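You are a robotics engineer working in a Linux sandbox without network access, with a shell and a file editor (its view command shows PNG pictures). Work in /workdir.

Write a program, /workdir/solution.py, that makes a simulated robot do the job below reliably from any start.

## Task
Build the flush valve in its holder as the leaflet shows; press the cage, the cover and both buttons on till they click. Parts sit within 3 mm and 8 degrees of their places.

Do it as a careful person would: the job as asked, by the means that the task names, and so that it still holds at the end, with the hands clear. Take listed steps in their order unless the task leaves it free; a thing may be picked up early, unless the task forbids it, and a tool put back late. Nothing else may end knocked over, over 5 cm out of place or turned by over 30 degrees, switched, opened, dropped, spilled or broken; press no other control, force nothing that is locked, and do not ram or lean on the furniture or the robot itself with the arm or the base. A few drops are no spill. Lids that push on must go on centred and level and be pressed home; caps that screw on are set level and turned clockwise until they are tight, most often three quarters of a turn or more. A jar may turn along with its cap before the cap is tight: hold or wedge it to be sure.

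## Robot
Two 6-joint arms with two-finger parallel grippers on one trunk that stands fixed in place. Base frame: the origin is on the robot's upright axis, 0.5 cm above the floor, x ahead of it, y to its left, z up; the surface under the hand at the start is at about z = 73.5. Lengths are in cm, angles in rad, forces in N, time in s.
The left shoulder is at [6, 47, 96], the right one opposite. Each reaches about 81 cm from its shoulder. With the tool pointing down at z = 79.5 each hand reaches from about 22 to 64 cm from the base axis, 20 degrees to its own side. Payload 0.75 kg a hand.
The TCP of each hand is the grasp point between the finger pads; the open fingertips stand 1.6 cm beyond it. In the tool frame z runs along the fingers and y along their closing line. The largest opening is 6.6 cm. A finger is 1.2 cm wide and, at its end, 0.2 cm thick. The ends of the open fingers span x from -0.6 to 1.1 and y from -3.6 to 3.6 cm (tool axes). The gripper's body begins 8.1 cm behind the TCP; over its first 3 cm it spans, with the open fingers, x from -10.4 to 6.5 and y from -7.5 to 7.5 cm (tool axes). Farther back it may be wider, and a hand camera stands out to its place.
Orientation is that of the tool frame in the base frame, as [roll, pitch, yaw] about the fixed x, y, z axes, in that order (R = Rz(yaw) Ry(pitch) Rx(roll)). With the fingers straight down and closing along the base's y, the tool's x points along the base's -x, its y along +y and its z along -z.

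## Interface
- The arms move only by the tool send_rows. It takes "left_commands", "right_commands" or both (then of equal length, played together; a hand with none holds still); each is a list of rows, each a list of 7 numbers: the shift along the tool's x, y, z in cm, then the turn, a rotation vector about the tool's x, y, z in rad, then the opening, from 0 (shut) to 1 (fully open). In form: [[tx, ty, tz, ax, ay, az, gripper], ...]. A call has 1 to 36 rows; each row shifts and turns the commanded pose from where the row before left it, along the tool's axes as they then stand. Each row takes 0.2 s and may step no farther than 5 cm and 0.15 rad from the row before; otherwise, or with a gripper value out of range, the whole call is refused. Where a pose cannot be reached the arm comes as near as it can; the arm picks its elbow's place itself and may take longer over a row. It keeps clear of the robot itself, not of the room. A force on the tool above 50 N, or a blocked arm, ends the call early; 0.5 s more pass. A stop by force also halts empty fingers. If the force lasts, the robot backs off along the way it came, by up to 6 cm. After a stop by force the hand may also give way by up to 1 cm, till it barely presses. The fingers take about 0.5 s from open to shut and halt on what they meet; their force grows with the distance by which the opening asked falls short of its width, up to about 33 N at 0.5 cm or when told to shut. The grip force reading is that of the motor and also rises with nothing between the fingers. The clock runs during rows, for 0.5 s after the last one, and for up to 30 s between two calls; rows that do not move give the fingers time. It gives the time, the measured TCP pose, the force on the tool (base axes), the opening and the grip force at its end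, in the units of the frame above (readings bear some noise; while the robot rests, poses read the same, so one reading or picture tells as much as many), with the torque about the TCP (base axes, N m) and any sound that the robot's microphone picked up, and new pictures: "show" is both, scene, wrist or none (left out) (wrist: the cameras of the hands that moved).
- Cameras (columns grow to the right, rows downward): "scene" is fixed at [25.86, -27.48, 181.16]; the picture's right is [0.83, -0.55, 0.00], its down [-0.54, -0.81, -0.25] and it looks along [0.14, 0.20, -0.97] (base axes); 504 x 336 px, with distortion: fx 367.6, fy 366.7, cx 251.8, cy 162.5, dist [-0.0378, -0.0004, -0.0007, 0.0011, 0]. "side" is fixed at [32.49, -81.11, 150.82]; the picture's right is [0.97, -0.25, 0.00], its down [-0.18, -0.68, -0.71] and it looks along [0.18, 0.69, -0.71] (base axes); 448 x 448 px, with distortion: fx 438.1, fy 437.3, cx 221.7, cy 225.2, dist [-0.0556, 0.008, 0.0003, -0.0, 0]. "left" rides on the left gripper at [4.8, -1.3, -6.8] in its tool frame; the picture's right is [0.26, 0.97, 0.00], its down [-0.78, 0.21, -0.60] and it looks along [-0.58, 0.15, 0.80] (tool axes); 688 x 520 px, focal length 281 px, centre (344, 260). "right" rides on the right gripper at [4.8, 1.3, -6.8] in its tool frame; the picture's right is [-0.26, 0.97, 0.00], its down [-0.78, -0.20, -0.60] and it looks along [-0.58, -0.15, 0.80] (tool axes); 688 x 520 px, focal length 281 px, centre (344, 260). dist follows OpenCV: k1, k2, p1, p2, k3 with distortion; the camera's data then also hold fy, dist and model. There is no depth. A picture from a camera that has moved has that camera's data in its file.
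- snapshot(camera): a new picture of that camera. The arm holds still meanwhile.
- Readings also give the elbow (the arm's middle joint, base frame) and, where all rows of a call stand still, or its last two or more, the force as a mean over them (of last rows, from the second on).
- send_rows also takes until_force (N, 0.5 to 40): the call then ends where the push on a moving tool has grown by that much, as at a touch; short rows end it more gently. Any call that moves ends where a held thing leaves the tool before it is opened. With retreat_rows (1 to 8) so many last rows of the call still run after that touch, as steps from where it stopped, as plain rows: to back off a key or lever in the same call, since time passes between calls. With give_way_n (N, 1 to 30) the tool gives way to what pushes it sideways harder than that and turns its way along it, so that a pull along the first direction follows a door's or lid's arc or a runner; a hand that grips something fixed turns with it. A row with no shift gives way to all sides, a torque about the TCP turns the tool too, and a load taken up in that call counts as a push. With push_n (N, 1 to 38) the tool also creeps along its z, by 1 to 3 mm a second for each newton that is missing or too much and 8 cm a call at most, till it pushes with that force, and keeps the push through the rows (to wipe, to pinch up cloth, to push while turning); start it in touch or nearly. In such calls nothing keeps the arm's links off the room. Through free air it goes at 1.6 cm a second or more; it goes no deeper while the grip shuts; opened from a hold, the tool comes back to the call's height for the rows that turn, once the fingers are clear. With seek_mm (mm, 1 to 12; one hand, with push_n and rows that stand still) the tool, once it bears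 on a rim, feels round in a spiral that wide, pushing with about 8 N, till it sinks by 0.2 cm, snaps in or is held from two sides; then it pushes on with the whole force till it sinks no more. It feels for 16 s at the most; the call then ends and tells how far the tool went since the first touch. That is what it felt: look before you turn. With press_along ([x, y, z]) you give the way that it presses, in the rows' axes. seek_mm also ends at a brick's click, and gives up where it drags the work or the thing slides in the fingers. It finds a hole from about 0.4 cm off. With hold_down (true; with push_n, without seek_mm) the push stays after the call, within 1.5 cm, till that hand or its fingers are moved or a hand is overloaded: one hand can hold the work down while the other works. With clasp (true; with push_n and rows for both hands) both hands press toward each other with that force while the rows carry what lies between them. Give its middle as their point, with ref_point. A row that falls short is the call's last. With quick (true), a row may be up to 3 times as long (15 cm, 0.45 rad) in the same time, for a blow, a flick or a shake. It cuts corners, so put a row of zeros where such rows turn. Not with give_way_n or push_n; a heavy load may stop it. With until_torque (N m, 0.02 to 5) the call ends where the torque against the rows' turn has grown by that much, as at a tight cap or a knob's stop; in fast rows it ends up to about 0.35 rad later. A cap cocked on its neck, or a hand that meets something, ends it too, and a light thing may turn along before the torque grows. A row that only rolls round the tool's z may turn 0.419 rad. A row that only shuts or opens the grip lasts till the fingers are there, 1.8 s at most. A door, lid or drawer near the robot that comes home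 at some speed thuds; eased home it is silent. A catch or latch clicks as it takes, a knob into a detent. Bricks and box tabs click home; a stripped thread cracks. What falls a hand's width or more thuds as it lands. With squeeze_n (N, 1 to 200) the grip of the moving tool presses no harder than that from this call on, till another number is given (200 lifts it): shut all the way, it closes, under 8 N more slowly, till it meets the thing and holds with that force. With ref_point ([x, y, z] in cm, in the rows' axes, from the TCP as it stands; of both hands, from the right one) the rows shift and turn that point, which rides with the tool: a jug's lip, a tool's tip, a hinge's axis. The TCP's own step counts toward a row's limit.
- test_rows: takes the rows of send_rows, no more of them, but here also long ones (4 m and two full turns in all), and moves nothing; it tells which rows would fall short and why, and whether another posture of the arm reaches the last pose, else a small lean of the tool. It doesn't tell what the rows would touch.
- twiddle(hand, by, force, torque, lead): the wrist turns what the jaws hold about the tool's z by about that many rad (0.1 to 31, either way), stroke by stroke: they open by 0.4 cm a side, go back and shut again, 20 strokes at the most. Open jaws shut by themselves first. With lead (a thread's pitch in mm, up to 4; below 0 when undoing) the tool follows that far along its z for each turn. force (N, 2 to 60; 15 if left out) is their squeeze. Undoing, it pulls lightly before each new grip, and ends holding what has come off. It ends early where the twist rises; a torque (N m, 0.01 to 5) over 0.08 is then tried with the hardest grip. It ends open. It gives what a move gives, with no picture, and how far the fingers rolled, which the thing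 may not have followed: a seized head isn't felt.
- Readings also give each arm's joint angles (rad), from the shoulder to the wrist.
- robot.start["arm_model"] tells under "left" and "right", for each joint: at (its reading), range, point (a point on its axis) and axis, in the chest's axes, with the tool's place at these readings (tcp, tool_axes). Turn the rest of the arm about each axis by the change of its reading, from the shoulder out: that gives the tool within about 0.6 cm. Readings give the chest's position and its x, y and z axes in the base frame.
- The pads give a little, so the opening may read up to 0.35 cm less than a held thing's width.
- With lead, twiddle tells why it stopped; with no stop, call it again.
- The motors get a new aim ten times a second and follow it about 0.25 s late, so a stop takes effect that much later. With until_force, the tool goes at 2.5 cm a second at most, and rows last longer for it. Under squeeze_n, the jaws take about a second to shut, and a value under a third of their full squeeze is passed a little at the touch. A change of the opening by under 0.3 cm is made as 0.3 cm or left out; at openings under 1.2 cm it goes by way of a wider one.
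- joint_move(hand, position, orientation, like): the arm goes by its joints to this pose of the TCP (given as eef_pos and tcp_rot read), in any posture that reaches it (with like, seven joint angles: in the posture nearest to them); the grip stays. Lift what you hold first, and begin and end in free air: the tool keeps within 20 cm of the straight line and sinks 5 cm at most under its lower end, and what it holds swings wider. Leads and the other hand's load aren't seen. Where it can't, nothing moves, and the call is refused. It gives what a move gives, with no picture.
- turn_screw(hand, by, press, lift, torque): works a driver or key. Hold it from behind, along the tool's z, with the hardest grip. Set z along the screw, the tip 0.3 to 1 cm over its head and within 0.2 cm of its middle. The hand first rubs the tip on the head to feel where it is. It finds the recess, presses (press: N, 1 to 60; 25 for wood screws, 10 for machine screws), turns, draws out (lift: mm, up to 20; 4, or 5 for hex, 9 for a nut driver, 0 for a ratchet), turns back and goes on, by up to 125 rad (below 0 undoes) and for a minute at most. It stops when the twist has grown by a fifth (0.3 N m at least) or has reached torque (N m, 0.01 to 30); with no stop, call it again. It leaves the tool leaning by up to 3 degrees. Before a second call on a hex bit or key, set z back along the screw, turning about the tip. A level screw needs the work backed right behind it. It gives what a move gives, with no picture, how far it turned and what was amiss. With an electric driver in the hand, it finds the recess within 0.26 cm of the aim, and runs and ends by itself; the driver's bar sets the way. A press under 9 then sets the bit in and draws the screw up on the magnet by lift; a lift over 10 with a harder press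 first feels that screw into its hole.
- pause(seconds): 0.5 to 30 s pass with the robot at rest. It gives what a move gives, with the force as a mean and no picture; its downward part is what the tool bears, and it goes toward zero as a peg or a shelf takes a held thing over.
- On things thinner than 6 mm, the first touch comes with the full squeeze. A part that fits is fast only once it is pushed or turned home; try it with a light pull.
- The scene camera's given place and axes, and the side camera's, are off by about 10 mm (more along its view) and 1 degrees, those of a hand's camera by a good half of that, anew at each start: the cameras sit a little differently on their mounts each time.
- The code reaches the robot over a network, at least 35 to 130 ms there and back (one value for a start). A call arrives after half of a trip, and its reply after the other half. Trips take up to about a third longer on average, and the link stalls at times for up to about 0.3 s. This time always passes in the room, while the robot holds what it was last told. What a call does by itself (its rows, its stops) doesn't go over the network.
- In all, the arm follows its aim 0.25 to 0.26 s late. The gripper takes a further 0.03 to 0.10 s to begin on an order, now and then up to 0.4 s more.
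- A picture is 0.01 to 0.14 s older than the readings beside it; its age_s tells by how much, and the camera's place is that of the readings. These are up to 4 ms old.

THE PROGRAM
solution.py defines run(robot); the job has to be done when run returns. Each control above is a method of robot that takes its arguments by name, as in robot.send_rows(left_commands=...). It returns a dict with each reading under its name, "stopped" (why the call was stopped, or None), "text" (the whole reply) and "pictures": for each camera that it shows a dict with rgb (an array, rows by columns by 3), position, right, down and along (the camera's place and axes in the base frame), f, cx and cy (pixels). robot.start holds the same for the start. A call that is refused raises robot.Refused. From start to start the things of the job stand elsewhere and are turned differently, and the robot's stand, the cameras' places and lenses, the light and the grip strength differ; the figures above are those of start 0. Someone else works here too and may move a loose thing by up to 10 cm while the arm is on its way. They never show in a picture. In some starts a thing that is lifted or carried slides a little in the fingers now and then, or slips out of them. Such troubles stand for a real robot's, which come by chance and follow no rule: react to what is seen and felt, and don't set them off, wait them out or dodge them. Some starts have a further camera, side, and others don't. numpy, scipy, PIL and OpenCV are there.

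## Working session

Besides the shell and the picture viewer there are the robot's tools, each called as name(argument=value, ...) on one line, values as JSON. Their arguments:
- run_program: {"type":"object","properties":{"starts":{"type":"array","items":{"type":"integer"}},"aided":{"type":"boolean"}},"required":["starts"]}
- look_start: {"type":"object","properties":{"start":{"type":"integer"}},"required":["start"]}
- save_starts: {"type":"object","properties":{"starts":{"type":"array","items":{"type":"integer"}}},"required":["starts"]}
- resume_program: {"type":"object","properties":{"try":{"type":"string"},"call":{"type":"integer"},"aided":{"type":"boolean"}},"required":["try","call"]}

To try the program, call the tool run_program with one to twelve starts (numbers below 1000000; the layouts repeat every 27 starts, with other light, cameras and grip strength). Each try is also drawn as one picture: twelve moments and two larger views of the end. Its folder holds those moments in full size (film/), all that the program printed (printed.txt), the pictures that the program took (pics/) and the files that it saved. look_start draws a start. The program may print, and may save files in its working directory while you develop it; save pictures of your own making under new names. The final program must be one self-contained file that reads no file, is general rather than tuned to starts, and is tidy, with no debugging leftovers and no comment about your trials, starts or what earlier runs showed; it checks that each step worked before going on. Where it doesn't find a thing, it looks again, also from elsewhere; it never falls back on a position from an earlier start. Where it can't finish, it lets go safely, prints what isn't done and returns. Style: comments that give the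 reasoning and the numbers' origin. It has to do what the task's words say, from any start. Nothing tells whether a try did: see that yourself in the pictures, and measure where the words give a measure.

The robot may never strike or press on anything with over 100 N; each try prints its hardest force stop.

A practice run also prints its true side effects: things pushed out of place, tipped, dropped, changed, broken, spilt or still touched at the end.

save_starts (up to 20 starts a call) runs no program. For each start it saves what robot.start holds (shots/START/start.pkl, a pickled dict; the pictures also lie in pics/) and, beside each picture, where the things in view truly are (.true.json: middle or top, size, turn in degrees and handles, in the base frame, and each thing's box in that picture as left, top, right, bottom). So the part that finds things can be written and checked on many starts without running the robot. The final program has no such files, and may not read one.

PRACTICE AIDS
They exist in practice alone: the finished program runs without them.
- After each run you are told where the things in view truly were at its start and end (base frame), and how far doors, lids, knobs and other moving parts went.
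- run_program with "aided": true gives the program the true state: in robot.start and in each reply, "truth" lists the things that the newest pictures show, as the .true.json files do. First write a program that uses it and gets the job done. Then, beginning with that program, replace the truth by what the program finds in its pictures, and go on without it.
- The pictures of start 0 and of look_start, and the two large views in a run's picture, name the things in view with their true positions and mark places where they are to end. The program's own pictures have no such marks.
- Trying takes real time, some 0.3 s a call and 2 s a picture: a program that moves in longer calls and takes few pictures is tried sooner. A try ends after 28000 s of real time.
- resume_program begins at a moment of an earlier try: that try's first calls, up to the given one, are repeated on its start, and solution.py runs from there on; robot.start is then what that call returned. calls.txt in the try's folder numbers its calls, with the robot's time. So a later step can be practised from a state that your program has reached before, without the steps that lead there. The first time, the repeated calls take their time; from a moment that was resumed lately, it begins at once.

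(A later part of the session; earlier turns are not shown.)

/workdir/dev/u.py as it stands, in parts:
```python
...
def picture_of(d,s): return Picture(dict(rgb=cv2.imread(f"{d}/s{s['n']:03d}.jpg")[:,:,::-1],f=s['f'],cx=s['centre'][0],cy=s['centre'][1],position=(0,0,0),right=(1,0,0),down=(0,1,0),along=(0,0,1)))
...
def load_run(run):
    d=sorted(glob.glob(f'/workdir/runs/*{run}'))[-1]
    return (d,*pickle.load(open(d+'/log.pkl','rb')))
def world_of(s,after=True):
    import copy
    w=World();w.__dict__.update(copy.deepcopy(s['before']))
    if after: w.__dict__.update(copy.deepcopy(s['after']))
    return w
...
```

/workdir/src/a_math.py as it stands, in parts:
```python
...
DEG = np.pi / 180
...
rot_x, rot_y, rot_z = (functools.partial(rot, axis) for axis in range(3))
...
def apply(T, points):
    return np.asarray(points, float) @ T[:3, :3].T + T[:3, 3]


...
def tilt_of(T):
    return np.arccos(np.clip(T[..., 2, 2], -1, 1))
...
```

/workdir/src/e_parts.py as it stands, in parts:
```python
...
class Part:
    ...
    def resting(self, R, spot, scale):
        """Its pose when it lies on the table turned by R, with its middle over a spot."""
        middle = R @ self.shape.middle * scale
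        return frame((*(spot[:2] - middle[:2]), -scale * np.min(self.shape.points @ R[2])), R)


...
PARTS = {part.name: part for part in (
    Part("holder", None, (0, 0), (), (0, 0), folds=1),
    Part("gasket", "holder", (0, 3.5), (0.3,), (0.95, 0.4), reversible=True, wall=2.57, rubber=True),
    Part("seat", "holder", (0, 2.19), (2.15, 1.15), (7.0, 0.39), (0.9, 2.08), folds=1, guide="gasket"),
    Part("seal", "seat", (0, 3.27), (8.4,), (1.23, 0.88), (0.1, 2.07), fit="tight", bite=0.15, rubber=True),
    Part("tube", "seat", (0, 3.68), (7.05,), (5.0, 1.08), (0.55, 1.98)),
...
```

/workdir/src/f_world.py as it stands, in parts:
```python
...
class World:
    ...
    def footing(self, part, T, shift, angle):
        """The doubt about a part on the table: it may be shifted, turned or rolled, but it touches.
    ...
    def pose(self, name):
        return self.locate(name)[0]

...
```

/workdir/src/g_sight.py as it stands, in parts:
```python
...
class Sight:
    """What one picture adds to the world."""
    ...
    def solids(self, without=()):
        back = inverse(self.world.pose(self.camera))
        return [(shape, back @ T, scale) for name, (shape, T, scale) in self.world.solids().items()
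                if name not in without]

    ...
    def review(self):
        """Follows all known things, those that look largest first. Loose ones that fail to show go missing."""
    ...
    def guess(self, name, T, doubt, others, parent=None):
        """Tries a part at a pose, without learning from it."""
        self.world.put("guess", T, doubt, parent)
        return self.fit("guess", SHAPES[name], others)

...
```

```bash
cd /workdir && grep -n "== seal" runs/025_start162/log.txt; W=170 dev/lg 025_start162 118 175 "settle|aim" | head -90; cat src/j_scout.py
```

```text
109:95 == seal
118 #65 l 1
120 #66 r 2
122 #67 l 12
125 #68 r 9
127 #69 l 1 seal:0.14/0.2
129 #70 r 4
131 #71 l 11 seal:0.03/1.3
133 #72 r 7
135 #73 l 2 seal:0.16/2.0
137 #74 r 8
139 #75 l 6
141 #76 r 6
143 #77 l 2
145 #78 r 7
147 #79 l 8
149 #80 r 9 seal:0.11/1.1
151 #81 l 5 seal:0.14/1.0 cage:0.38/1.1
154 #82 r 2 seal:0.08/1.4
156 #83 r 1
158 #84 l 1
160 #85 l 1
162 #86 r 6
164 #87 r 4
167 #88 l 3
171 #89 l 2
172 #90 r 7 seal:0.45/4.8
172 choose [4.4 4.4 4.2 4.2 3. 2. 1.3 1.7 1.5 1.4 1.5 1.2 1. 1.1 1.2 1.2 1.2 1.3 1.5 1.5 0.9 0.8 0.9 1.2]
172 choose [1.1 0.9 1. 1. 1.4 1. 1.6 1.3 0.9 1.2 0.8 1.1 1.2 1. 1.3 1.2 0.8 1. 1.8 1.5 1.2 1. 1. 1.1 1.2 1.1 1. 1.5 1.5 1.7 1.1 1.2 1.2 0.8 1.1 1. ]
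172 placed [0. 4.5] [3.5 1.6 -2.1 -7.3 -3.8 -0.2]
174 sim 312.50 real 334.53 pictures 91
from i_arm import *  #DEV


# ---------------------------------------------------------------------------
# Finding the parts with the hands' cameras.
# ---------------------------------------------------------------------------
# Tool places 30 cm over the table (x, and y to the arm's own side) with the azimuth toward
# the middle and the tilt, in degrees. The first four cover what an arm can reach, and
# differ enough in posture to tell its joints' errors apart.
LOOKOUTS = ((33, 17, 48, 25), (36, 38, -8, 14), (48, 16, 15, 15), (25, 24, 5, 0),
            (50, 40, 75, 20), (27, 46, 5, -8), (26, 8, 75, 0), (53, 44, -5, 15))


class Scout:
    def __init__(self, world, planner, arms):
        self.world, self.planner, self.arms = world, planner, arms

    def lookouts(self, rows):
        for x, y, azimuth, tilt in rows:
            for side, arm in self.arms.items():
                outward = np.sign(SHOULDER[side][1, 3])
                yield arm, frame((x, outward * y, 30), leaning(-outward * azimuth * DEG, tilt * DEG))

    def survey(self, start):
        """Finds the parts and, from how they shift between the views, the errors of arms and cameras."""
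        world = self.world
        sights = [Sight(world, Picture(start["pictures"][side]), side) for side in SHOULDER]
        for sight in sights:
            sight.read(search=True, fingers=True)
        for arm, T in self.lookouts(LOOKOUTS[:4]):
            # The fingers show how the camera is mounted, best at more than one opening.
            arm.opening = 0.4 if len(sights) < 4 else 1.0
            with contextlib.suppress(Setback):
                arm.move_to(T)
            sights.append(arm.look(search=True, fingers=True))
        # The first pictures were read with arms that were some degrees off, so all are read again.
        for search in (True, False):
            world.start_over()
            for sight in sights:
                sight.again().read(search, fingers=True)
        self.planner.table = [world.pose(name)[:2, 3] for name in world.things + list(SHOULDER)]

    def closer(self, point, distance=28):
        """Views of a spot on the table from each arm that can give one, the nearer arm first."""
        for side in sorted(SHOULDER, key=lambda s: length(SHOULDER[s][:3, 3] - point)):
            T = self.planner.vantage(side, point * (1, 1, 0), BESIDE_FINGERS, (distance, distance + 6), (10, 0, 20, 30))
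            if T is not None:
                yield self.arms[side], T

    def viewpoints(self, names, riddles):
        """Round where the parts last were, then over the whole table, then at what was left unexplained most often.

        Each view comes with whether it is a close one.
        """
        world = self.world
        for name in names & set(world.things):
            yield from zip(self.closer(world.pose(name)[:3, 3]), itertools.repeat(True))
        yield from zip(self.lookouts(LOOKOUTS[::-1]), itertools.repeat(False))
        known = [apply(world.pose(name), SHAPES[name].middle) for name in set(world.things) - world.missing]
        spots = np.reshape([spot for spot in riddles if all(length((spot - p)[:2]) > 2 for p in known)], (-1, 3))
        for _ in range(6):
            if len(spots):
                near = length(spots[:, None] - spots) < 5
                near = near[near.sum(1).argmax()]
                yield from zip(self.closer(spots[near].mean(0)), itertools.repeat(True))
                spots = spots[~near]

    def find(self, names):
        """Looks from one place after another until none of these parts is missing; tells whether so."""
        riddles = []
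        for (arm, T), close in self.viewpoints(names & self.world.missing, riddles):
            if not names & self.world.missing:
                break
            with contextlib.suppress(Setback):
                arm.opening = 1.0
                arm.move_to(T)
                sight = arm.look(search=True)
                if close:
                    sight.search(close)
                riddles += sight.riddles
        return not names & self.world.missing
```

```bash
cd /workdir && cat src/g_sight.py
```

```text
from f_world import *  #DEV


# ---------------------------------------------------------------------------
# Reading a picture: following what is known, and recognising what is not.
# ---------------------------------------------------------------------------
def muted(hue):
    """Cameras differ most in how strong a strong colour comes out, so those are all made alike."""
    return unit(hue) * 0.7 * np.tanh(length(hue) / 0.7)


def grown(mask, border=0):
    """A mask made one pixel wider all round."""
    return cv2.dilate(mask.astype(np.uint8), np.ones((3, 3)), borderValue=border) > 0


def leading(guesses, most):
    """The best few of some guesses, which begin with their scores."""
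    guesses = sorted(guesses, key=lambda guess: -guess[0])[:most]
    return [guess for guess in guesses if guess[0] > max(guesses[0][0] - 0.2, 0.3)]


class Sight:
    """What one picture adds to the world."""

    def __init__(self, world, picture, side):
        self.world, self.picture, self.side, self.camera = world, picture, side, side + " camera"
        self.readings = [(side, world.joints[side], world.gap[side]) for side in SHOULDER]
        self.fits, self.seen, self.riddles = {}, set(), []

    def again(self):
        """Takes the world's arms back to the moment of this picture, to read it anew."""
        for reading in self.readings:
            self.world.read_arm(*reading)
        return Sight(self.world, self.picture, self.side)

    def read(self, search=False, fingers=False):
        if fingers:
            # The mount is least sure along the view, where an error isn't a mere shift of the outline.
            along = self.world.value[self.camera][:3, 2]
            self.follow(self.side, [np.r_[along * depth, 0, 0, 0, 0] for depth in (0, -0.8, 0.8)])
        self.review()
        if search:
            self.search()

    def solids(self, without=()):
        back = inverse(self.world.pose(self.camera))
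        return [(shape, back @ T, scale) for name, (shape, T, scale) in self.world.solids().items()
                if name not in without]

    def fit(self, name, shape, others, step=np.zeros(7)):
        world = self.world
        T, J = world.seen_from(self.camera, name)
        # Only what lies near the line of sight can hide it or stand behind it.
        line = apply(T, shape.middle)
        others = [(s, P, scale) for s, P, scale in others
                  if length(np.cross(apply(P, s.middle), unit(line)))
                  < s.radius + 2 + 1.3 * shape.radius * length(apply(P, s.middle)) / length(line)]
        solid = shape, T, 1 if name in SHOULDER else world.scale
        return Fit(self.picture, solid, others, world.pose(self.camera)[2, :3], J @ world.cov @ J.T, step)

    def accept(self, name, fit):
        self.world.learn(self.world.seen_from(self.camera, name)[1], fit)
        self.seen.add(name)
        self.fits[name] = fit

    def follow(self, name, steps=(np.zeros(7),)):
        """Refines a known pose, starting from each of some guesses. Gives the best fit, taken or not."""
        shape = SHAPES.get(name) or hand_shapes(self.world.gap[name])[0]
        others = self.solids({name} | self.world.missing)
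        fit = max((self.fit(name, shape, others, step) for step in steps), key=lambda f: f.merit)
        # An outline laid on the wrong edges seldom finds 0.4 of its own; the right ones give 0.6 to 0.9.
        if fit.merit > (0.6 if name in self.world.missing else 0.4):
            self.accept(name, fit)
        return fit

    def follow_held(self, name):
        """Follows a part in the other hand, whose own camera judges distance by size alone.

        That one may miss a slide between the pads of 1 mm, or a pivot of the long pipe by 2 degrees.
        """
        A, pivot = adjoint(inverse(self.world.value[name]) @ frame(PAD)), SHAPES[name].height * DEG / 6
        self.world.loosen(name, A @ spread((0.1, 0, 0.1), (0, pivot, 0)) @ A.T)
        return self.follow(name, [np.r_[A[:, 4] * pivot * k, 0] for k in (0, -1.5, 1.5)])

    def review(self):
        """Follows all known things, those that look largest first. Loose ones that fail to show go missing."""
        world = self.world
        eye = world.pose(self.camera)[:3, 3]
        for name in sorted(world.things, key=lambda n: length(world.pose(n)[:3, 3] - eye) / SHAPES[n].radius):
            self.fits[name] = fit = self.follow_held(name) if world.parent[name] == OTHER[self.side] else self.follow(name)
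            if name in self.seen:
                world.missing.discard(name)
            elif world.loose(name) and fit.amount > 40 and fit.support < 0.25 and length(fit.solid[1][:3, 3]) < 45:
                world.missing.add(name)

    def guess(self, name, T, doubt, others, parent=None):
        """Tries a part at a pose, without learning from it."""
        self.world.put("guess", T, doubt, parent)
        return self.fit("guess", SHAPES[name], others)

    def mark_score(self, fit):
        """How plainly a button shows the mark of the face that should be in view: its dot or its pocket."""
        shape, T, scale = fit.placed
        height = fit.edges.local[:, 2]
        mark = (height == shape.height) | (height < 0)
        score = 0.5 * (fit.found[mark].mean() - 0.5) if fit.support and mark.any() else 0
        # The dot is mostly 0.4 to 0.9 darker, in log brightness, than the face all round it.
        rim = shape.points[shape.points[:, 2] == shape.height] * scale
        pixels = self.picture.project(np.array([apply(T, rim * (r, r, 1)) for r in (0.5, 1.45)]))
        inner, outer = np.log(cv2.remap(self.picture.rgb, pixels.astype(np.float32), None, cv2.INTER_LINEAR).mean(-1) + 8)
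        return score + (T[:3, 2] @ unit(T[:3, 3]) < -0.3) * np.clip(np.percentile(outer - inner, 10) - 0.25, 0, 0.25)

    def confirm(self, part):
        """Checks a loose part against its look-alikes: itself turned or on another face, or the other button."""
        world, name = self.world, part.name
        if not world.loose(name) or name in world.missing or self.fits[name].amount < 20:
            return
        T, others = world.pose(name), self.solids({name} | world.missing)
        level = T[:3, 2 if abs(T[2, 2]) < 0.8 else 0]
        # Once a button has been in the hand, it can only be mistaken for the other one where that one lies.
        kinds = [p for p in PARTS.values() if p is part or p.boxy and part.boxy and world.loose(p.name) and (
            name not in world.handled or p.name in world.things and length(offset(T, world.pose(p.name))[:3]) < 2)]
        rivals = [(kind, kind.resting(rot_z(yaw) @ rest, apply(T, part.shape.middle * world.scale), world.scale))
                  for kind in kinds for rest in kind.rests
                  for yaw in np.arctan2(level[1], level[0]) + np.arange(4) * 90 * DEG]
        rivals += [(part, T @ spin) for spin in part.false_spins if part.folds > 1 or abs(T[2, 2]) > 0.99]

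        def score(rival):
            kind, pose = rival
            fit = self.guess(kind.name, pose, world.footing(kind, pose, 0.3, 8 * DEG), others)
            # Standing upright is likeliest, and a button's mark settles the matter.
            return fit.merit + 0.06 * (tilt_of(pose) < 0.1) + 0.04 * (pose is T) + (self.mark_score(fit) if kind.boxy else 0)

        kind, pose = max([(part, T)] + rivals, key=score)
        if kind is not part or length(offset(T, part.turned_like(pose, T))[3:]) > 0.25:
            note("confirm", name, tilt_of(T) / DEG, score((part, T)), kind.name, tilt_of(pose) / DEG, score((kind, pose)))  #DEV
            world.missing = (world.missing | {name}) - {kind.name}
            self.enter(kind.name, pose, world.missing)
        if self.fits[name].merit < 0.45 and self.fits[name].amount > 40:
            world.missing.add(name)

    def ground(self):
        """The rays of every second pixel, where they meet the table's plane, and which do so in reach."""
        C = self.world.pose(self.camera)
        columns, rows = np.meshgrid(*(np.arange(0, n, 2) for n in self.picture.size))
        rays = self.picture.rays(np.c_[columns.ravel(), rows.ravel()]).reshape(*rows.shape, 3)
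        way = rays @ C[:3, :3].T
        spots = C[:3, 3] + way * C[2, 3] / np.maximum(-way[..., 2:], 1e-3)
        near = np.min([length(spots[..., :2] - T[:2, 3]) for T in SHOULDER.values()], 0) < 85
        return rays, spots, near & (length(spots - C[:3, 3]) < 70) & (spots[..., 0] > 10)

    def colours(self):
        """For every second pixel: log colour, the table's colour there, and whether the robot hides it."""
        rays, spots, near = self.ground
        robot = first_hit(self.solids(PARTS), rays.reshape(-1, 3))[1].reshape(near.shape) >= 0
        robot = grown(grown(robot))
        image = np.log(cv2.GaussianBlur(self.picture.rgb.astype(np.float32), (0, 0), 1)[::2, ::2] + 8) @ OPPONENT.T
        # Most of what is in reach is bare table; its shade drifts slowly over the picture.
        usable = near & ~robot
        middle = usable & (np.abs(spots[..., 0] - 45) < 22)
        table = np.zeros_like(image) + np.median(image[middle if middle.any() else ~robot], 0)
        for tolerance in (0.07, 0.05, 0.04):
            step = image - table
            bare = (usable & (length(step[..., 1:]) < tolerance) & (np.abs(step[..., 0]) < 0.35)).astype(np.float32)
            table += (cv2.GaussianBlur(step * bare[..., None], (0, 0), 10)
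                      / (cv2.GaussianBlur(bare, (0, 0), 10)[..., None] + 0.01))
        return image, table, robot

    def covered(self):
        """Which pixels aren't bare table. A shadow darkens the table but keeps its hue."""
        image, table, _ = self.colours
        step = image - table
        contrast = np.max([length(step[..., 1:]) / 0.075, step[..., 0] / 0.3, step[..., 0] / -0.8], 0)
        # The blurred fringe of a strong colour doesn't count.
        return contrast > np.maximum(1, 0.35 * cv2.dilate(contrast, np.ones((3, 3))))

    def backdrop(self):
        """Which pixels show something far wider than any part: the leaflet, the floor, a wall."""
        rays, spots, _ = self.ground
        labels = cv2.connectedComponents((~self.covered & ~self.colours[2]).astype(np.uint8))[1]
        wide = (labels == 0) | (np.bincount(labels.ravel())[labels] < 1500)
        depth = length(spots - self.world.pose(self.camera)[:3, 3]) / length(rays)
        # A disc of this radius (in pixels of the half-size picture) is too wide for the holder.
        radius = 7.0 * self.picture.f / 2 / np.minimum(depth, 60)
        cores = cv2.distanceTransform(wide.astype(np.uint8), cv2.DIST_L2, 5) > radius
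        return wide & (cv2.distanceTransform((~cores).astype(np.uint8), cv2.DIST_L2, 5) < radius + 2)

    def blobs(self, known):
        """The patches that are neither table, robot nor a known thing, the largest first.

        With each come the pixels that can't tell, and whether most of its outline is in view.
        """
        rays, spots, near = self.ground
        solids = self.solids([name for name in self.world.solids() if name not in known])
        robot, things = self.colours[2], grown((first_hit(solids, rays.reshape(-1, 3))[1] >= 0).reshape(near.shape))
        mask = ~grown(~grown(self.covered & ~(robot | things | self.backdrop)))
        labels = cv2.connectedComponents(mask.astype(np.uint8))[1]
        rim = mask & grown(~mask, border=1)
        # The shares of an outline that may be lost to the robot or the frame, to the backdrop and to other things.
        losses = ((grown(robot, border=1), 0.15), (grown(self.backdrop), 0.33), (grown(things), 0.5))
        eye, found = self.world.pose(self.camera)[:3, 3], []
        for label in np.flatnonzero(np.bincount(labels.ravel())[1:] > 15) + 1:
            blob = labels == label
            # Its size square to the line of sight: from a button's end face up to the holder, in cm2.
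            area = np.sum((length(spots[blob] - eye) * 2 / self.picture.f) ** 2 / length(rays[blob]) ** 3)
            loss = max(lost[blob & rim].mean() / most for lost, most in losses)
            if near[blob].mean() > 0.5 and 1.5 < area < 400 and loss < 2:
                found.append((area, blob, robot | things, loss < 1))
        return [entry[1:] for entry in sorted(found, key=lambda entry: -entry[0])]

    def spots_under(self, cells, height):
        """Where the lines of sight through some of every second pixel come down to a height."""
        C = self.world.pose(self.camera)
        way = self.picture.rays(2 * np.atleast_2d(cells)) @ C[:3, :3].T
        return C[:3, 3] + way * (height - C[2, 3]) / np.minimum(way[:, 2:], -1e-3)

    def oddness(self, part, pixels):
        """How unlike a part's colour some pixels are; its own give up to about 0.3."""
        image, table, _ = self.colours
        brightness = np.percentile(image[pixels][:, 0] - table[pixels][:, 0], 70) + np.log(BACKDROP).mean()
        colour = OPPONENT @ part.shape.colour
        return np.hypot(length(muted(np.median(image[pixels][:, 1:], 0)) - muted(colour[1:])),
                        (brightness - colour[0]) * (0.1 if part.shape.shiny else 0.3))

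    def outline_match(self, part, R, blob, hidden):
        """Lays a part, turned by R, under a blob. Gives the overlap of the outlines, and the pose."""
        C, scale = self.world.pose(self.camera), self.world.scale
        cells = np.argwhere(blob)[:, ::-1]
        # A coarse grid over the blob and as much again round it.
        half = np.ptp(cells, axis=0).max() * 0.8 + 3
        steps = np.linspace(-half, half, 32)
        grid = np.stack(np.meshgrid(steps, steps), -1).reshape(-1, 2) + (cells.min(0) + cells.max(0)) / 2
        index = tuple(np.clip(np.round(grid).astype(int), 0, np.array(blob.shape[::-1]) - 1).T[::-1])
        shown = self.picture.holds(2 * grid, 0) & ~hidden[index]
        before_backdrop = shown & self.backdrop[index]
        shown &= ~before_backdrop
        inside, rays = blob[index] & shown, self.picture.rays(2 * grid)
        height = apply(part.resting(R, UP, scale), part.shape.middle * scale)[2]
        spot = target = self.spots_under(cells.mean(0), height)[0]
        for _ in range(2 if shown.all() else 5):
            T = part.resting(R, spot, scale)
            hit = first_hit([(part.shape, inverse(C) @ T, scale)], rays)[1] == 0
            if not 0.4 < np.sum(hit & shown) / max(inside.sum(), 1) < 3:
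                return 0.0, T
            spot = spot + target - self.spots_under(grid[hit & shown].mean(0), height)[0]
        # What is hidden counts half against the match.
        return np.sum(hit & inside) / (np.sum((hit & shown) | inside) + 0.5 * np.sum(hit & ~shown & ~before_backdrop)), T

    def guesses_filling(self, blob, hidden, names):
        """The likeliest parts and poses that would fill a blob, as (score, name, pose)."""
        found = []
        for name in names:
            odd = self.oddness(PARTS[name], blob)
            for k, turns in enumerate(PARTS[name].attitudes(20 * DEG) if odd < 0.42 else ()):
                tries = []
                for R in turns:
                    if len(tries) < 5 or any(overlap for overlap, _ in tries):
                        tries.append(self.outline_match(PARTS[name], R, blob, hidden))
                # Things stand upright more often than not.
                found += [(overlap - odd - 0.1 * (k > 0), name, T) for overlap, T in tries if overlap > 0.45]
        return leading(found, 16)

    def guesses_within(self, blob, hidden, names):
        """Parts that touch in the picture make one blob, so each is slid to where it lies within that."""
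        back, scale, found = inverse(self.world.pose(self.camera)), self.world.scale, []
        cells = np.argwhere(blob)[:, ::-1]
        cells = cells[np.all(cells % int(1 + np.sqrt(len(cells) / 400)) == 0, 1)]
        # Bare table where the part should be counts heavily against it; beyond the frame nothing can be told.
        worth = np.pad(np.where(grown(blob), 1, np.where(hidden | self.backdrop, 0, -3)), 1)
        for name in names:
            part, guesses = PARTS[name], []
            skin = part.shape.skin[::1 + len(part.shape.skin) // 150] * scale
            for k, turns in enumerate(part.attitudes(10 * DEG)):
                for R in turns:
                    T = part.resting(R, np.zeros(2), scale)
                    spots = self.spots_under(cells, apply(T, part.shape.middle * scale)[2]) * (1, 1, 0)
                    pixels = self.picture.project(apply(back @ T, skin) + (spots @ back[:3, :3].T)[:, None]) / 2
                    columns, rows = np.clip(np.round(pixels).astype(int), -1, blob.shape[::-1]).T
                    values = worth[rows + 1, columns + 1]
                    best = values.mean(0).argmax()
                    inside = values[:, best] > 0
                    area = cv2.contourArea(cv2.convexHull(pixels[best].astype(np.float32))) * inside.mean()
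                    # What looks smaller than 32 px square would find some edges that fit in any clutter.
                    if area > max(16 ** 2, 0.2 * blob.sum()) and values[:, best].mean() > 0.5:
                        odd = self.oddness(part, (rows[inside, best], columns[inside, best]))
                        guesses.append((values[:, best].mean() - odd - 0.1 * (k > 0) - 0.3 * max(1 - area / blob.sum(), 0),
                                        name, frame(spots[best]) @ T))
            found += leading(guesses, 6)
        return found

    def recognise(self, guesses, names):
        """The guess that the picture's edges bear out best, as (score, name, pose)."""
        others, found = self.solids(names), [(0, None, None)]
        for score, name, T in guesses:
            fit = self.guess(name, T, self.world.footing(PARTS[name], T, 0.3, 12 * DEG), others)
            found.append((0.5 * score + fit.merit, name, T))
        return max(found, key=lambda entry: entry[0])

    def search(self, close=False):
        """Looks for the missing parts among what the known ones don't explain.

        A part that only fills some of a blob is easily mistaken, so that takes a close look at it.
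        """
        world, tried = self.world, []
        guesses = self.guesses_within if close else self.guesses_filling
        while world.missing:
            unseen = [name for name in PARTS if name in world.missing or world.loose(name) and name not in self.seen]
            blobs = self.blobs([name for name in world.things if name not in unseen])
            for blob, hidden, whole in blobs:
                if not (whole or close) or any(np.sum(blob & old) > 0.8 * np.sum(blob | old) for old in tried):
                    continue
                tried.append(blob)
                score, name, T = self.recognise(guesses(blob, hidden, unseen), unseen)
                if close and score > 0.85: note("within", name, score, T[:3, 3], tilt_of(T) / DEG)  #DEV
                # Right guesses score 1 to 1.3. A part believed to lie elsewhere needs a better score than it had.
                if score > 0.95 and (name in world.missing or score > world.trust[name] + 0.05):
                    self.enter(name, T, unseen)
                    world.trust[name] = score
                    world.missing.discard(name)
                    self.confirm(PARTS[name])
                    break
            else:
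                self.riddles = [np.median(self.ground[1][blob], 0) for blob, _, whole in blobs for _ in range(1 + whole)]
                return

    def enter(self, name, T, unseen):
        """Enters a new find. Its place came from this picture, so it says nothing about the camera's."""
        world = self.world
        world.put(name, T, world.footing(PARTS[name], T, 0.3, 12 * DEG))
        fit = self.fit(name, SHAPES[name], self.solids({name, *unseen}))
        world.put(name, T, world.footing(PARTS[name], T, 1.2, 12 * DEG))
        world.loosen(name, world.footing(PARTS[name], T, 10, 0))
        J = world.seen_from(self.camera, name)[1]
        fit.pull = np.linalg.solve(np.eye(7) + fit.information @ (J @ world.cov @ J.T + fit.slack),
                                   fit.information @ fit.step + fit.pull)
        self.accept(name, fit)
```

```bash
cd /workdir && W=170 dev/lg 025_start162 95 118 "aim" | head -60; cat dev/sv.py | head -40
```

```text
95 #59 r 6
95 placed [7.1 7.3] [-0.5 0.2 0.8 0. -0.4 0.3]
95 == seal
97 #60 l 7
97 plan seal left askew 200.00 tilt 140.00 34.65 3.56
100 #61 l 1
101 settle 0 [-1.7 -0.3 -0.8] [-0.2 0.2 0.2] drift [-0.1 -0.3 -0.2 0.6 -0. -0.1]
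103 #62 l 0 seal:0.34/4.0
107 settle 3 [-1.2 0.9 -0.5] [-0.2 0.1 0.1] drift [-0.4 -0.3 0.3 0.9 -0.2 -0. ]
108 gap 4.05 expected 4.23 8.50
109 SETBACK seal it has left the fingers
113 #63 l 6 seal:0.11/1.2
116 #64 r 6 seal:0.07/1.0
118 #65 l 1
# show sights of a run: sv.py RUN n1 n2 ... [-w whole picture] [name to zoom on]
from u import *
a=sys.argv[1:];d=sorted(glob.glob(f'/workdir/runs/*{a[0]}*'))[-1]
S,C=pickle.load(open(d+'/log.pkl','rb'));ims=[]
names=[x for x in a[1:] if x[0].isalpha()];size=[int(x[2:]) for x in a if x.startswith('-s')] or [380]
for n in [int(x) for x in a[1:] if x.isdigit()]:
    s=S[n];rgb=cv2.imread(f'{d}/s{n:03d}.jpg')[:,:,::-1].copy()
    Ps=[] if '-n' in a else list(s['pix'].values());box=[v for k,v in s['pix'].items() if any(k.startswith(x) for x in names)]
    if box: im=overlay(rgb,Ps,size[0],25,box)
    else: im=overlay(rgb,Ps,500,0,[np.array([[0,0],[688,520]])])[61:439]
    ims.append(label(im,f"{n} {s['camera'][0]}"))
mont(ims,min(len(ims),1540//ims[0].shape[1]))
```

```bash
cd /workdir && python3 dev/sv.py 025_start162 60 61 62 63 64 69 71 73 81
```

```text
(no output)
```

View /tmp/a.png

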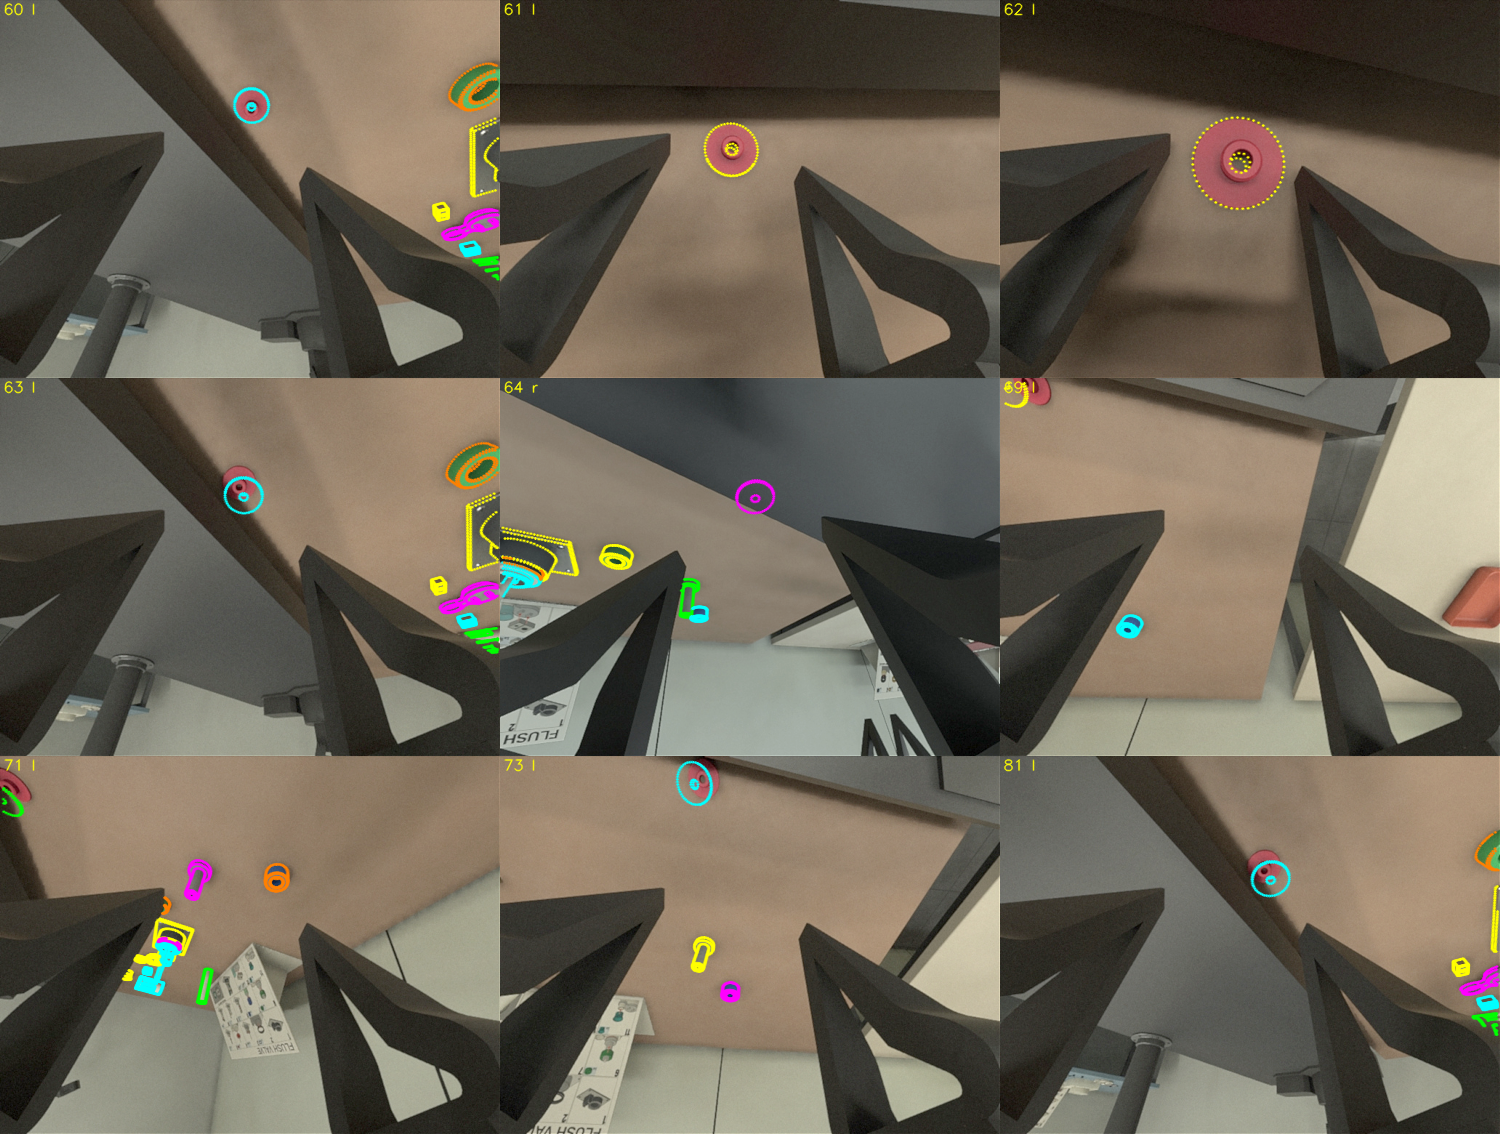

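```bash
cd /workdir && grep -n -i "seal" runs/025_start162/log.txt | head -30; cat dev/u.py; cat src/c_view.py
```

```text
12:4 found [('seal', 0.99)] missing {'cage', 'pipe'} 2.41
45:18 #30 l 11 seal:0.22/2.2
47:22 #31 l 10 seal:0.14/2.0
50:27 #32 l 8 gasket:0.68/0.6 seal:0.27/4.6
109:95 == seal
111:97 plan seal left askew 200.00 tilt 140.00 34.65 3.56
114:103 #62 l 0 seal:0.34/4.0
117:109 SETBACK seal it has left the fingers
118:113 #63 l 6 seal:0.11/1.2
119:116 #64 r 6 seal:0.07/1.0
124:127 #69 l 1 seal:0.14/0.2
126:131 #71 l 11 seal:0.03/1.3
128:135 #73 l 2 seal:0.16/2.0
135:149 #80 r 9 seal:0.11/1.1
136:151 #81 l 5 seal:0.14/1.0 cage:0.38/1.1
137:154 #82 r 2 seal:0.08/1.4
145:172 #90 r 7 seal:0.45/4.8
import sys; sys.path[:0]=['/workdir/dev','/workdir/src']
import json,os,time,glob,pickle
from mont import *
from h_plan import *
np.set_printoptions(precision=2,suppress=True,linewidth=170)
NAMES={'tank gasket':'gasket','valve seat':'seat','valve seal':'seal','lift tube':'tube','green float':'green float','blue float':'blue float','overflow pipe':'pipe','overflow funnel':'funnel','valve cage':'cage','top cover':'cover','big button':'big button','small button':'small button'}
def tool(r,h): return frame(r[h+'_eef_pos'],Rotation.from_euler('xyz',r[h+'_tcp_rot']).as_matrix())
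def feed(w,r):
    for h in SHOULDER: w.read_arm(h,joints_for(inverse(SHOULDER[h])@tool(r,h)),r[h+'_finger_gap'])
def fresh(r):
    w=World();feed(w,r)
    for h in SHOULDER: w.put(h+' camera',inverse(tool(r,h))@Picture(r['pictures'][h]).given,spread((.35,.35,.7),.4*DEG),h)
    return w
def truths(s):
    tr={}
    for f in glob.glob(f'/workdir/shots/{s}/pics/*.true.json'):
        j=json.load(open(f))
        for t in (j if isinstance(j,list) else j['things']): tr[NAMES.get(t['name'],t['name'])]=t
    return tr
def overlay(rgb,Ps,S=400,pad=15,box=None):
    P=np.concatenate(Ps if box is None else box); lo=P.min(0)-pad;hi=P.max(0)+pad;c=(lo+hi)/2;k=S/(hi-lo).max()
    A=np.array([[k,0,S/2-k*c[0]],[0,k,S/2-k*c[1]]])
    im=cv2.warpAffine((255*(rgb/255)**0.7).astype(np.uint8),A,(S,S),flags=cv2.INTER_CUBIC)
    for P,col in zip(Ps,[(255,255,0),(0,255,255),(255,0,255),(0,255,0),(255,128,0)]*9):
        for p in P@A[:,:2].T+A[:,2]: cv2.circle(im,tuple((p*16).astype(int)),12,col,-1,cv2.LINE_AA,4)
    return im
def picture_of(d,s): return Picture(dict(rgb=cv2.imread(f"{d}/s{s['n']:03d}.jpg")[:,:,::-1],f=s['f'],cx=s['centre'][0],cy=s['centre'][1],position=(0,0,0),right=(1,0,0),down=(0,1,0),along=(0,0,1)))
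def true_world(w,tr):
    tr={NAMES.get(k,k):t for k,t in tr.items()}
    k=(tr['pipe']['size'][2]+tr['seat']['size'][2]+tr['cage']['size'][2])/(12.08+11.67+9.06)
    z=np.mean([t['centre'][2]-t['size'][2]/2 for n,t in tr.items() if n in PARTS and n!='cage'])
    w.put('scale',np.array([k]),np.eye(1)*.002**2);w.put('robot',frame(-z*UP),spread((0,0,.02),0))
    for n,t in tr.items():
        if n in PARTS and n!='cage':
            T=PARTS[n].resting(rot_z(t['yaw']*DEG),np.array(t['centre']),k);w.put(n,T,w.footing(PARTS[n],T,.03,.3*DEG));w.missing.discard(n)

def load_run(run):
    d=sorted(glob.glob(f'/workdir/runs/*{run}'))[-1]
    return (d,*pickle.load(open(d+'/log.pkl','rb')))
def world_of(s,after=True):
    import copy
    w=World();w.__dict__.update(copy.deepcopy(s['before']))
    if after: w.__dict__.update(copy.deepcopy(s['after']))
    return w
def planner_of(S,n=-1):
    w0=world_of(S[29]);pl=Planner(world_of(S[n]));pl.table=[w0.pose(k)[:2,3] for k in w0.things+list(SHOULDER)]
    return pl
from b_shape import *  #DEV


# ---------------------------------------------------------------------------
# Pictures, and the edges that a solid should show in them.
# ---------------------------------------------------------------------------
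# Brightness and two colour differences, from red, green and blue.
OPPONENT = np.array([[1 / 3, 1 / 3, 1 / 3], [0.5, -0.5, 0.0], [0.29, 0.29, -0.58]], np.float32)
# The kind of colour that lies behind an outline; only the sense of the step to it is used.
BACKDROP = (120, 102, 86)


class Picture:
    """One picture with its lens and its gradients."""

    def __init__(self, data):
        self.rgb = np.ascontiguousarray(data["rgb"])
        self.f, self.centre = data["f"], np.array([data["cx"], data["cy"]])
        if "dist" in data:
            lens = np.array([[self.f, 0, data["cx"]], [0, data["fy"], data["cy"]], [0, 0, 1]])
            ideal = lens.copy()
            ideal[1, 1] = self.f
            self.rgb = cv2.undistort(self.rgb, lens, np.array(data["dist"], float), None, ideal)
        self.size = np.array(self.rgb.shape[1::-1])
        self.given = frame(data["position"], Rotation.from_matrix(
            np.array([data["right"], data["down"], data["along"]]).T).as_matrix())
        image = cv2.GaussianBlur(self.rgb.astype(np.float32) @ OPPONENT.T, (0, 0), 0.7)
        self.gradients = [cv2.Scharr(image, -1, *axis, scale=1 / 32) for axis in ((1, 0), (0, 1))]
        # Most of a picture is plain, so the median gradient measures its grain.
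        self.grain = 0.5 + 2.5 * float(np.median(np.abs(self.gradients[0][::3, ::3, 0])))

    def project(self, points):
        return points[..., :2] / np.maximum(points[..., 2:], 1e-3) * self.f + self.centre

    def rays(self, pixels):
        return np.c_[(pixels - self.centre) / self.f, np.ones(len(pixels))]

    def holds(self, pixels, border=3):
        return np.all((pixels > border) & (pixels < self.size - 1 - border), axis=-1)

    def strength(self, edges, pixels):
        """How strongly each expected edge shows at each of its trial pixels (edges x trials x 2)."""
        pixels = pixels.astype(np.float32)
        normal = edges.normal.astype(np.float32)
        step = sum(cv2.remap(g, pixels, None, cv2.INTER_LINEAR) * normal[:, k, None, None]
                   for k, g in enumerate(self.gradients))
        signed = np.einsum("ijk,ik->ij", step, edges.contrast)
        return np.maximum(signed, -signed * edges.either_way[:, None])


def first_hit(solids, rays):
    """Casts rays from a camera at solids (shape, pose in the camera, scale)."""
    reach, which = np.full(len(rays), np.inf), np.full(len(rays), -1)
    normal = np.zeros((len(rays), 3))
    for k, (shape, T, scale) in enumerate(solids):
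        t, n = shape.cast(inverse(T)[:3, 3] / scale, rays @ T[:3, :3] / scale)
        closer = t < reach
        reach[closer], which[closer], normal[closer] = t[closer], k, n[closer] @ T[:3, :3].T
    return reach, which, normal


class Edges:
    """The edge samples of one solid that a camera can see, with the contrast to expect."""

    def __init__(self, picture, solid, solids, up, most=400):
        shape, T, scale = solid
        local, along, out, keep = shape.edges(inverse(T)[:3, 3] / scale)
        point = apply(T, local * scale)
        keep &= (point[:, 2] > 1.5) & picture.holds(picture.project(point))
        index = np.flatnonzero(keep)
        index = index[np.linspace(0, len(index) - 1, min(len(index), 2 * most)).astype(int)]
        # A sample lifted 0.2 mm off its edge is in view if nothing lies before it.
        lifted = apply(T, (local[index] + 0.02 * out[index]) * scale)
        index = index[first_hit(solids, lifted)[0] > 0.998]
        point = point[index]
        pixel = picture.project(point)
        run = (picture.project(point + 0.01 * along[index] @ T[:3, :3].T) - pixel) / 0.01
        normal = unit(run)[:, ::-1] * (1, -1)
        # The faces 1.5 px to either side tell the colour step. Light comes from above:
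        # upright walls are about 0.4 darker in log brightness than level faces.
        colours = np.array([s[0].colour for s in solids] + [np.log(BACKDROP)])
        shiny = np.array([s[0].shiny for s in solids] + [False])
        reach, which, face = (a.reshape(2, len(index), *a.shape[1:]) for a in first_hit(
            solids, picture.rays(np.r_[pixel + 1.5 * normal, pixel - 1.5 * normal])))
        shade = np.where(which < 0, 0, 0.4 * (face @ up - 1))
        colour = (colours[which] + shade[..., None]) @ OPPONENT.T
        step = colour[0] - colour[1]
        tinted = length(step[:, 1:]) > 0.3
        either_way = ~tinted & ((np.abs(step[:, 0]) < 0.3) | shiny[which].any(0))
        step[:, 0] = np.where(either_way, np.copysign(0.4, step[:, 0]), step[:, 0] * np.where(tinted, 0.4, 1))
        # Creases inside one smooth face (where two pieces of the model meet) don't show.
        with np.errstate(invalid="ignore"):
            seen = ((which[0] != which[1]) | (np.sum(face[0] * face[1], 1) < 0.9)
                    | (np.abs(reach[0] - reach[1]) > 0.5) | shape.shiny)
        self.index, self.local, self.pixel = index[seen], local[index[seen]], pixel[seen]
        self.normal = normal[seen]
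        self.contrast = unit(step[seen]).astype(np.float32)
        self.either_way = either_way[seen].astype(np.float32)
        # Samples closer together than 3 px see the same pixels and share their say.
        self.weight = np.minimum(1, length(run[seen]) * shape.spacing / 3)

    def match(self, picture, pixel, span):
        """For each sample, the way along its normal to the likeliest edge, and how clear that is."""
        steps = np.arange(-int(span) - 2, int(span) + 3)
        strength = picture.strength(self, pixel[:, None] + steps[:, None] * self.normal[:, None])
        before, here, after = strength[:, :-2], strength[:, 1:-1], strength[:, 2:]
        peak = (here >= before) & (here > after) & (here > 0)
        way = steps[1:-1] + np.where(peak, (after - before) / (2 * (2 * here - before - after) + 1e-9), 0)
        merit = np.where(peak, np.sqrt(np.abs(here)), 0) * np.exp(-(way / span) ** 2)
        best = np.arange(len(pixel)), merit.argmax(1)
        return way[best], peak[best] * here[best] ** 2 / (here[best] ** 2 + picture.grain ** 2)

    def shift_scores(self, picture, span, stride=1.5):
        """The share of the edges found when all are shifted alike, over a square of shifts."""
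        steps = np.arange(-int(span / stride), int(span / stride) + 1) * stride
        shifts = np.stack(np.meshgrid(steps, steps), -1).reshape(-1, 2)
        strength = np.maximum(picture.strength(self, self.pixel[:, None] + shifts), 0)
        score = self.weight @ (strength / (strength + 2 * picture.grain)) / self.weight.sum()
        return shifts, score


def pixel_motion(picture, T, local):
    """How the pixels of a solid's points move with a nudge of its pose (points x 2 x 6)."""
    point = apply(T, local)
    lens = np.zeros((len(point), 2, 3))
    lens[:, 0, 0] = lens[:, 1, 1] = 1
    lens[:, :, 2] = -point[:, :2] / point[:, 2:]
    shift = (lens * (picture.f / point[:, 2, None, None])) @ T[:3, :3]
    return np.concatenate([shift, np.cross(local[:, None], shift)], 2)


class Fit:
    """Lays a solid's edges on those in a picture.

    The seven unknowns are a nudge of its pose and a change of its scale; prior is their
    covariance. amount tells how much edge is in view, support which share of it was found.
    """

    def __init__(self, picture, solid, others, up, prior, step=np.zeros(7)):
        self.picture, self.solid, self.others, self.up = picture, solid, others, up
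        self.step, self.support, self.surprise = step, 0.0, 0.0
        if not self._trace():
            return
        # Shadows and blur shift an outline by some 0.3 px, and fatten or thin it
        # by as much, which looks like a change of scale.
        shift = 0.3 * length(solid[1][:3, 3]) / picture.f
        self.slack = np.diag(np.r_[[shift] * 3, [0.3 * DEG] * 3, 0.002 + 0.3 / self.edges.pixel.std(0).sum()] ** 2)
        prior = prior + self.slack
        stiffness = np.linalg.inv(prior)
        span = self._shift(prior)
        rounds = 4 + int(3 * np.log(span / 2))
        for k, span in enumerate(np.maximum(span * 0.72 ** np.arange(rounds), 2)):
            if k % 3 == 1 and not self._trace():
                return
            pixel, motion = self._pixels()
            way, clear = self.edges.match(picture, pixel, span)
            J = np.einsum("ij,ijk->ik", self.edges.normal, motion)
            # A match is trusted to a third of the span that was searched, strays less.
            weight = clear * self.edges.weight / ((span / 3) ** 2 + way ** 2)
            self.information = J.T @ (J * weight[:, None])
            self.step = self.step + np.linalg.solve(self.information + stiffness,
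                                                    J.T @ (weight * way) - stiffness @ self.step)
        say = self.edges.weight * (1 - 0.5 * self.edges.either_way)
        self.found = np.sqrt(clear) * np.exp(-(way / 1.3) ** 2)
        self.support = say @ self.found / say.sum()
        self.pull = stiffness @ self.step
        self.surprise = np.sqrt(self.step @ self.pull)

    @property
    def placed(self):
        shape, T, scale = self.solid
        return shape, T @ nudge(self.step), scale + self.step[6]

    @property
    def merit(self):
        return self.support - 0.004 * self.surprise ** 2

    def _trace(self):
        self.edges = Edges(self.picture, self.placed, [self.placed] + self.others, self.up)
        self.amount = self.edges.weight.sum()
        return self.amount > 12

    def _pixels(self):
        _, T, scale = self.placed
        local = self.edges.local
        motion = pixel_motion(self.picture, T, local * scale)
        return (self.picture.project(apply(T, local * scale)),
                np.concatenate([motion, motion[..., :3] @ local[..., None]], 2))

    def _shift(self, prior):
        """Slides the whole outline to where it fits best; gives the span that is left to search."""
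        motion = self._pixels()[1]
        mean = motion.mean(0)
        doubt = mean @ prior @ mean.T + np.eye(2)
        span = min(3 * np.sqrt(doubt.diagonal().max()), 45)
        if span > 4:
            shifts, score = self.edges.shift_scores(self.picture, span)
            score -= 0.005 * np.sum(shifts @ np.linalg.inv(doubt) * shifts, 1)
            gain = prior @ mean.T @ np.linalg.inv(doubt)
            self.step = self.step + gain @ shifts[score.argmax()]
            prior = prior - gain @ mean @ prior
        J = np.einsum("ij,ijk->ik", self.edges.normal, motion)
        return np.clip(2.5 * np.sqrt(np.mean(np.sum(J @ prior * J, 1))), 2.5, 50)
```

```bash
cd /workdir && cat > /tmp/t1.py <<'E'
from u import *
import g_sight
g_sight.note=print
d,S,C=load_run('025_start162')
part=PARTS['seal']
print([np.round(R[2],2) for R in part.rests])
for n in range(0,66):
    w=world_of(S[n])
    if 'seal' in w.things and 'seal' in S[n]['sup']:
        T=w.pose('seal');print(n,S[n]['camera'],T[:3,3],round(tilt_of(T)/DEG,1),np.round(S[n]['sup']['seal'],2),'seal' in w.missing)
for n in (60,61):
    s=S[n];w=world_of(s,False);sg=Sight(w,picture_of(d,s),s['camera'].split()[0]);sg.review()
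    T=w.pose('seal');others=sg.solids({'seal'}|w.missing)
    for rest in part.rests:
      for yaw in range(4):
        P=part.resting(rot_z(yaw*90*DEG)@rest,apply(T,part.shape.middle*w.scale),w.scale)
        f=sg.guess('seal',P,w.footing(part,P,.3,8*DEG),others);print(n,round(tilt_of(P)/DEG),np.round([f.support,f.surprise,f.amount,f.merit],2),f.step)
E
dev/py /tmp/t1.py
```

```text
[array([0., 0., 1.]), array([ 0.,  0., -1.])]
8 left camera [21.05 15.81  1.21] 179.9 [ 0.82  1.03 85.16] False
10 left camera [21.15 15.45  1.21] 179.9 [ 0.87  0.93 39.33] False
13 right camera [21.12 15.33  1.2 ] 179.9 [ 0.81  2.13 73.61] False
18 left camera [21.02 15.69  1.19] 179.9 [ 0.75  4.44 83.24] False
20 left camera [21.21 15.54  1.19] 179.8 [ 0.87  0.62 39.28] False
23 right camera [21.14 15.43  1.18] 179.8 [ 0.81  2.56 73.5 ] False
28 left camera [21.04 15.73  1.17] 179.8 [ 0.78  4.26 83.08] False
30 left camera [21.05 15.71  1.17] 179.8 [ 0.22  2.16 93.31] True
31 left camera [21.04 15.74  1.17] 179.8 [ 0.14  1.98 33.17] True
32 left camera [21.05 15.75  1.17] 179.8 [ 0.27  4.59 63.08] True
60 left camera [21.12 15.89  1.15] 179.8 [ 0.75  3.68 85.47] False
61 left camera [21.12 15.87  1.15] 179.8 [ 0.71  2.26 87.68] False
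62 left camera [21.12 15.87  1.15] 179.8 [ 0.34  4.   70.  ] False
63 left camera [20.48 16.95  4.17] 178.2 [ 0.11  1.19 88.22] True
64 right camera [20.47 16.96  4.17] 178.2 [ 0.07  0.96 82.63] True
60 0 [  0.8    1.72 132.09   0.79] [-0.21 -0.23  0.02 -0.    0.   -0.09  0.02]
60 0 [  0.81   1.71 132.98   0.79] [-0.23  0.21  0.02  0.    0.   -0.1   0.02]
60 0 [  0.81   1.73 132.08   0.8 ] [ 0.21  0.23  0.02  0.   -0.   -0.08  0.02]
60 0 [  0.81   1.74 132.97   0.79] [ 0.23 -0.21  0.02 -0.   -0.   -0.09  0.02]
60 180 [ 0.76  1.03 85.88  0.75] [ 0.05 -0.1   0.01  0.   -0.    0.   -0.01]
60 180 [ 0.76  1.03 85.88  0.75] [ 0.1   0.05  0.01  0.    0.    0.   -0.01]
60 180 [ 0.76  1.03 85.88  0.75] [-0.05  0.1   0.01 -0.    0.    0.   -0.01]
60 180 [ 0.76  1.03 85.88  0.75] [-0.1  -0.05  0.01 -0.   -0.    0.   -0.01]
61 0 [  0.64   2.44 139.86   0.62] [-0.18  0.08  0.06  0.    0.    0.    0.02]
61 0 [  0.51   1.8  139.86   0.5 ] [ 0.09  0.17  0.04  0.   -0.    0.    0.02]
61 0 [  0.64   2.45 139.86   0.62] [ 0.18 -0.08  0.06 -0.   -0.    0.    0.02]
61 0 [  0.51   1.8  139.86   0.5 ] [-0.09 -0.17  0.04 -0.    0.    0.    0.02]
61 180 [ 0.8   2.39 87.67  0.78] [ 0.02  0.01  0.07  0.   -0.    0.   -0.02]
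61 180 [ 0.8   2.39 87.67  0.78] [-0.01  0.02  0.07  0.    0.    0.   -0.02]
61 180 [ 0.8   2.39 87.67  0.78] [-0.02 -0.01  0.07 -0.    0.    0.   -0.02]
61 180 [ 0.8   2.39 87.67  0.78] [ 0.01 -0.02  0.07 -0.   -0.    0.   -0.02]
```

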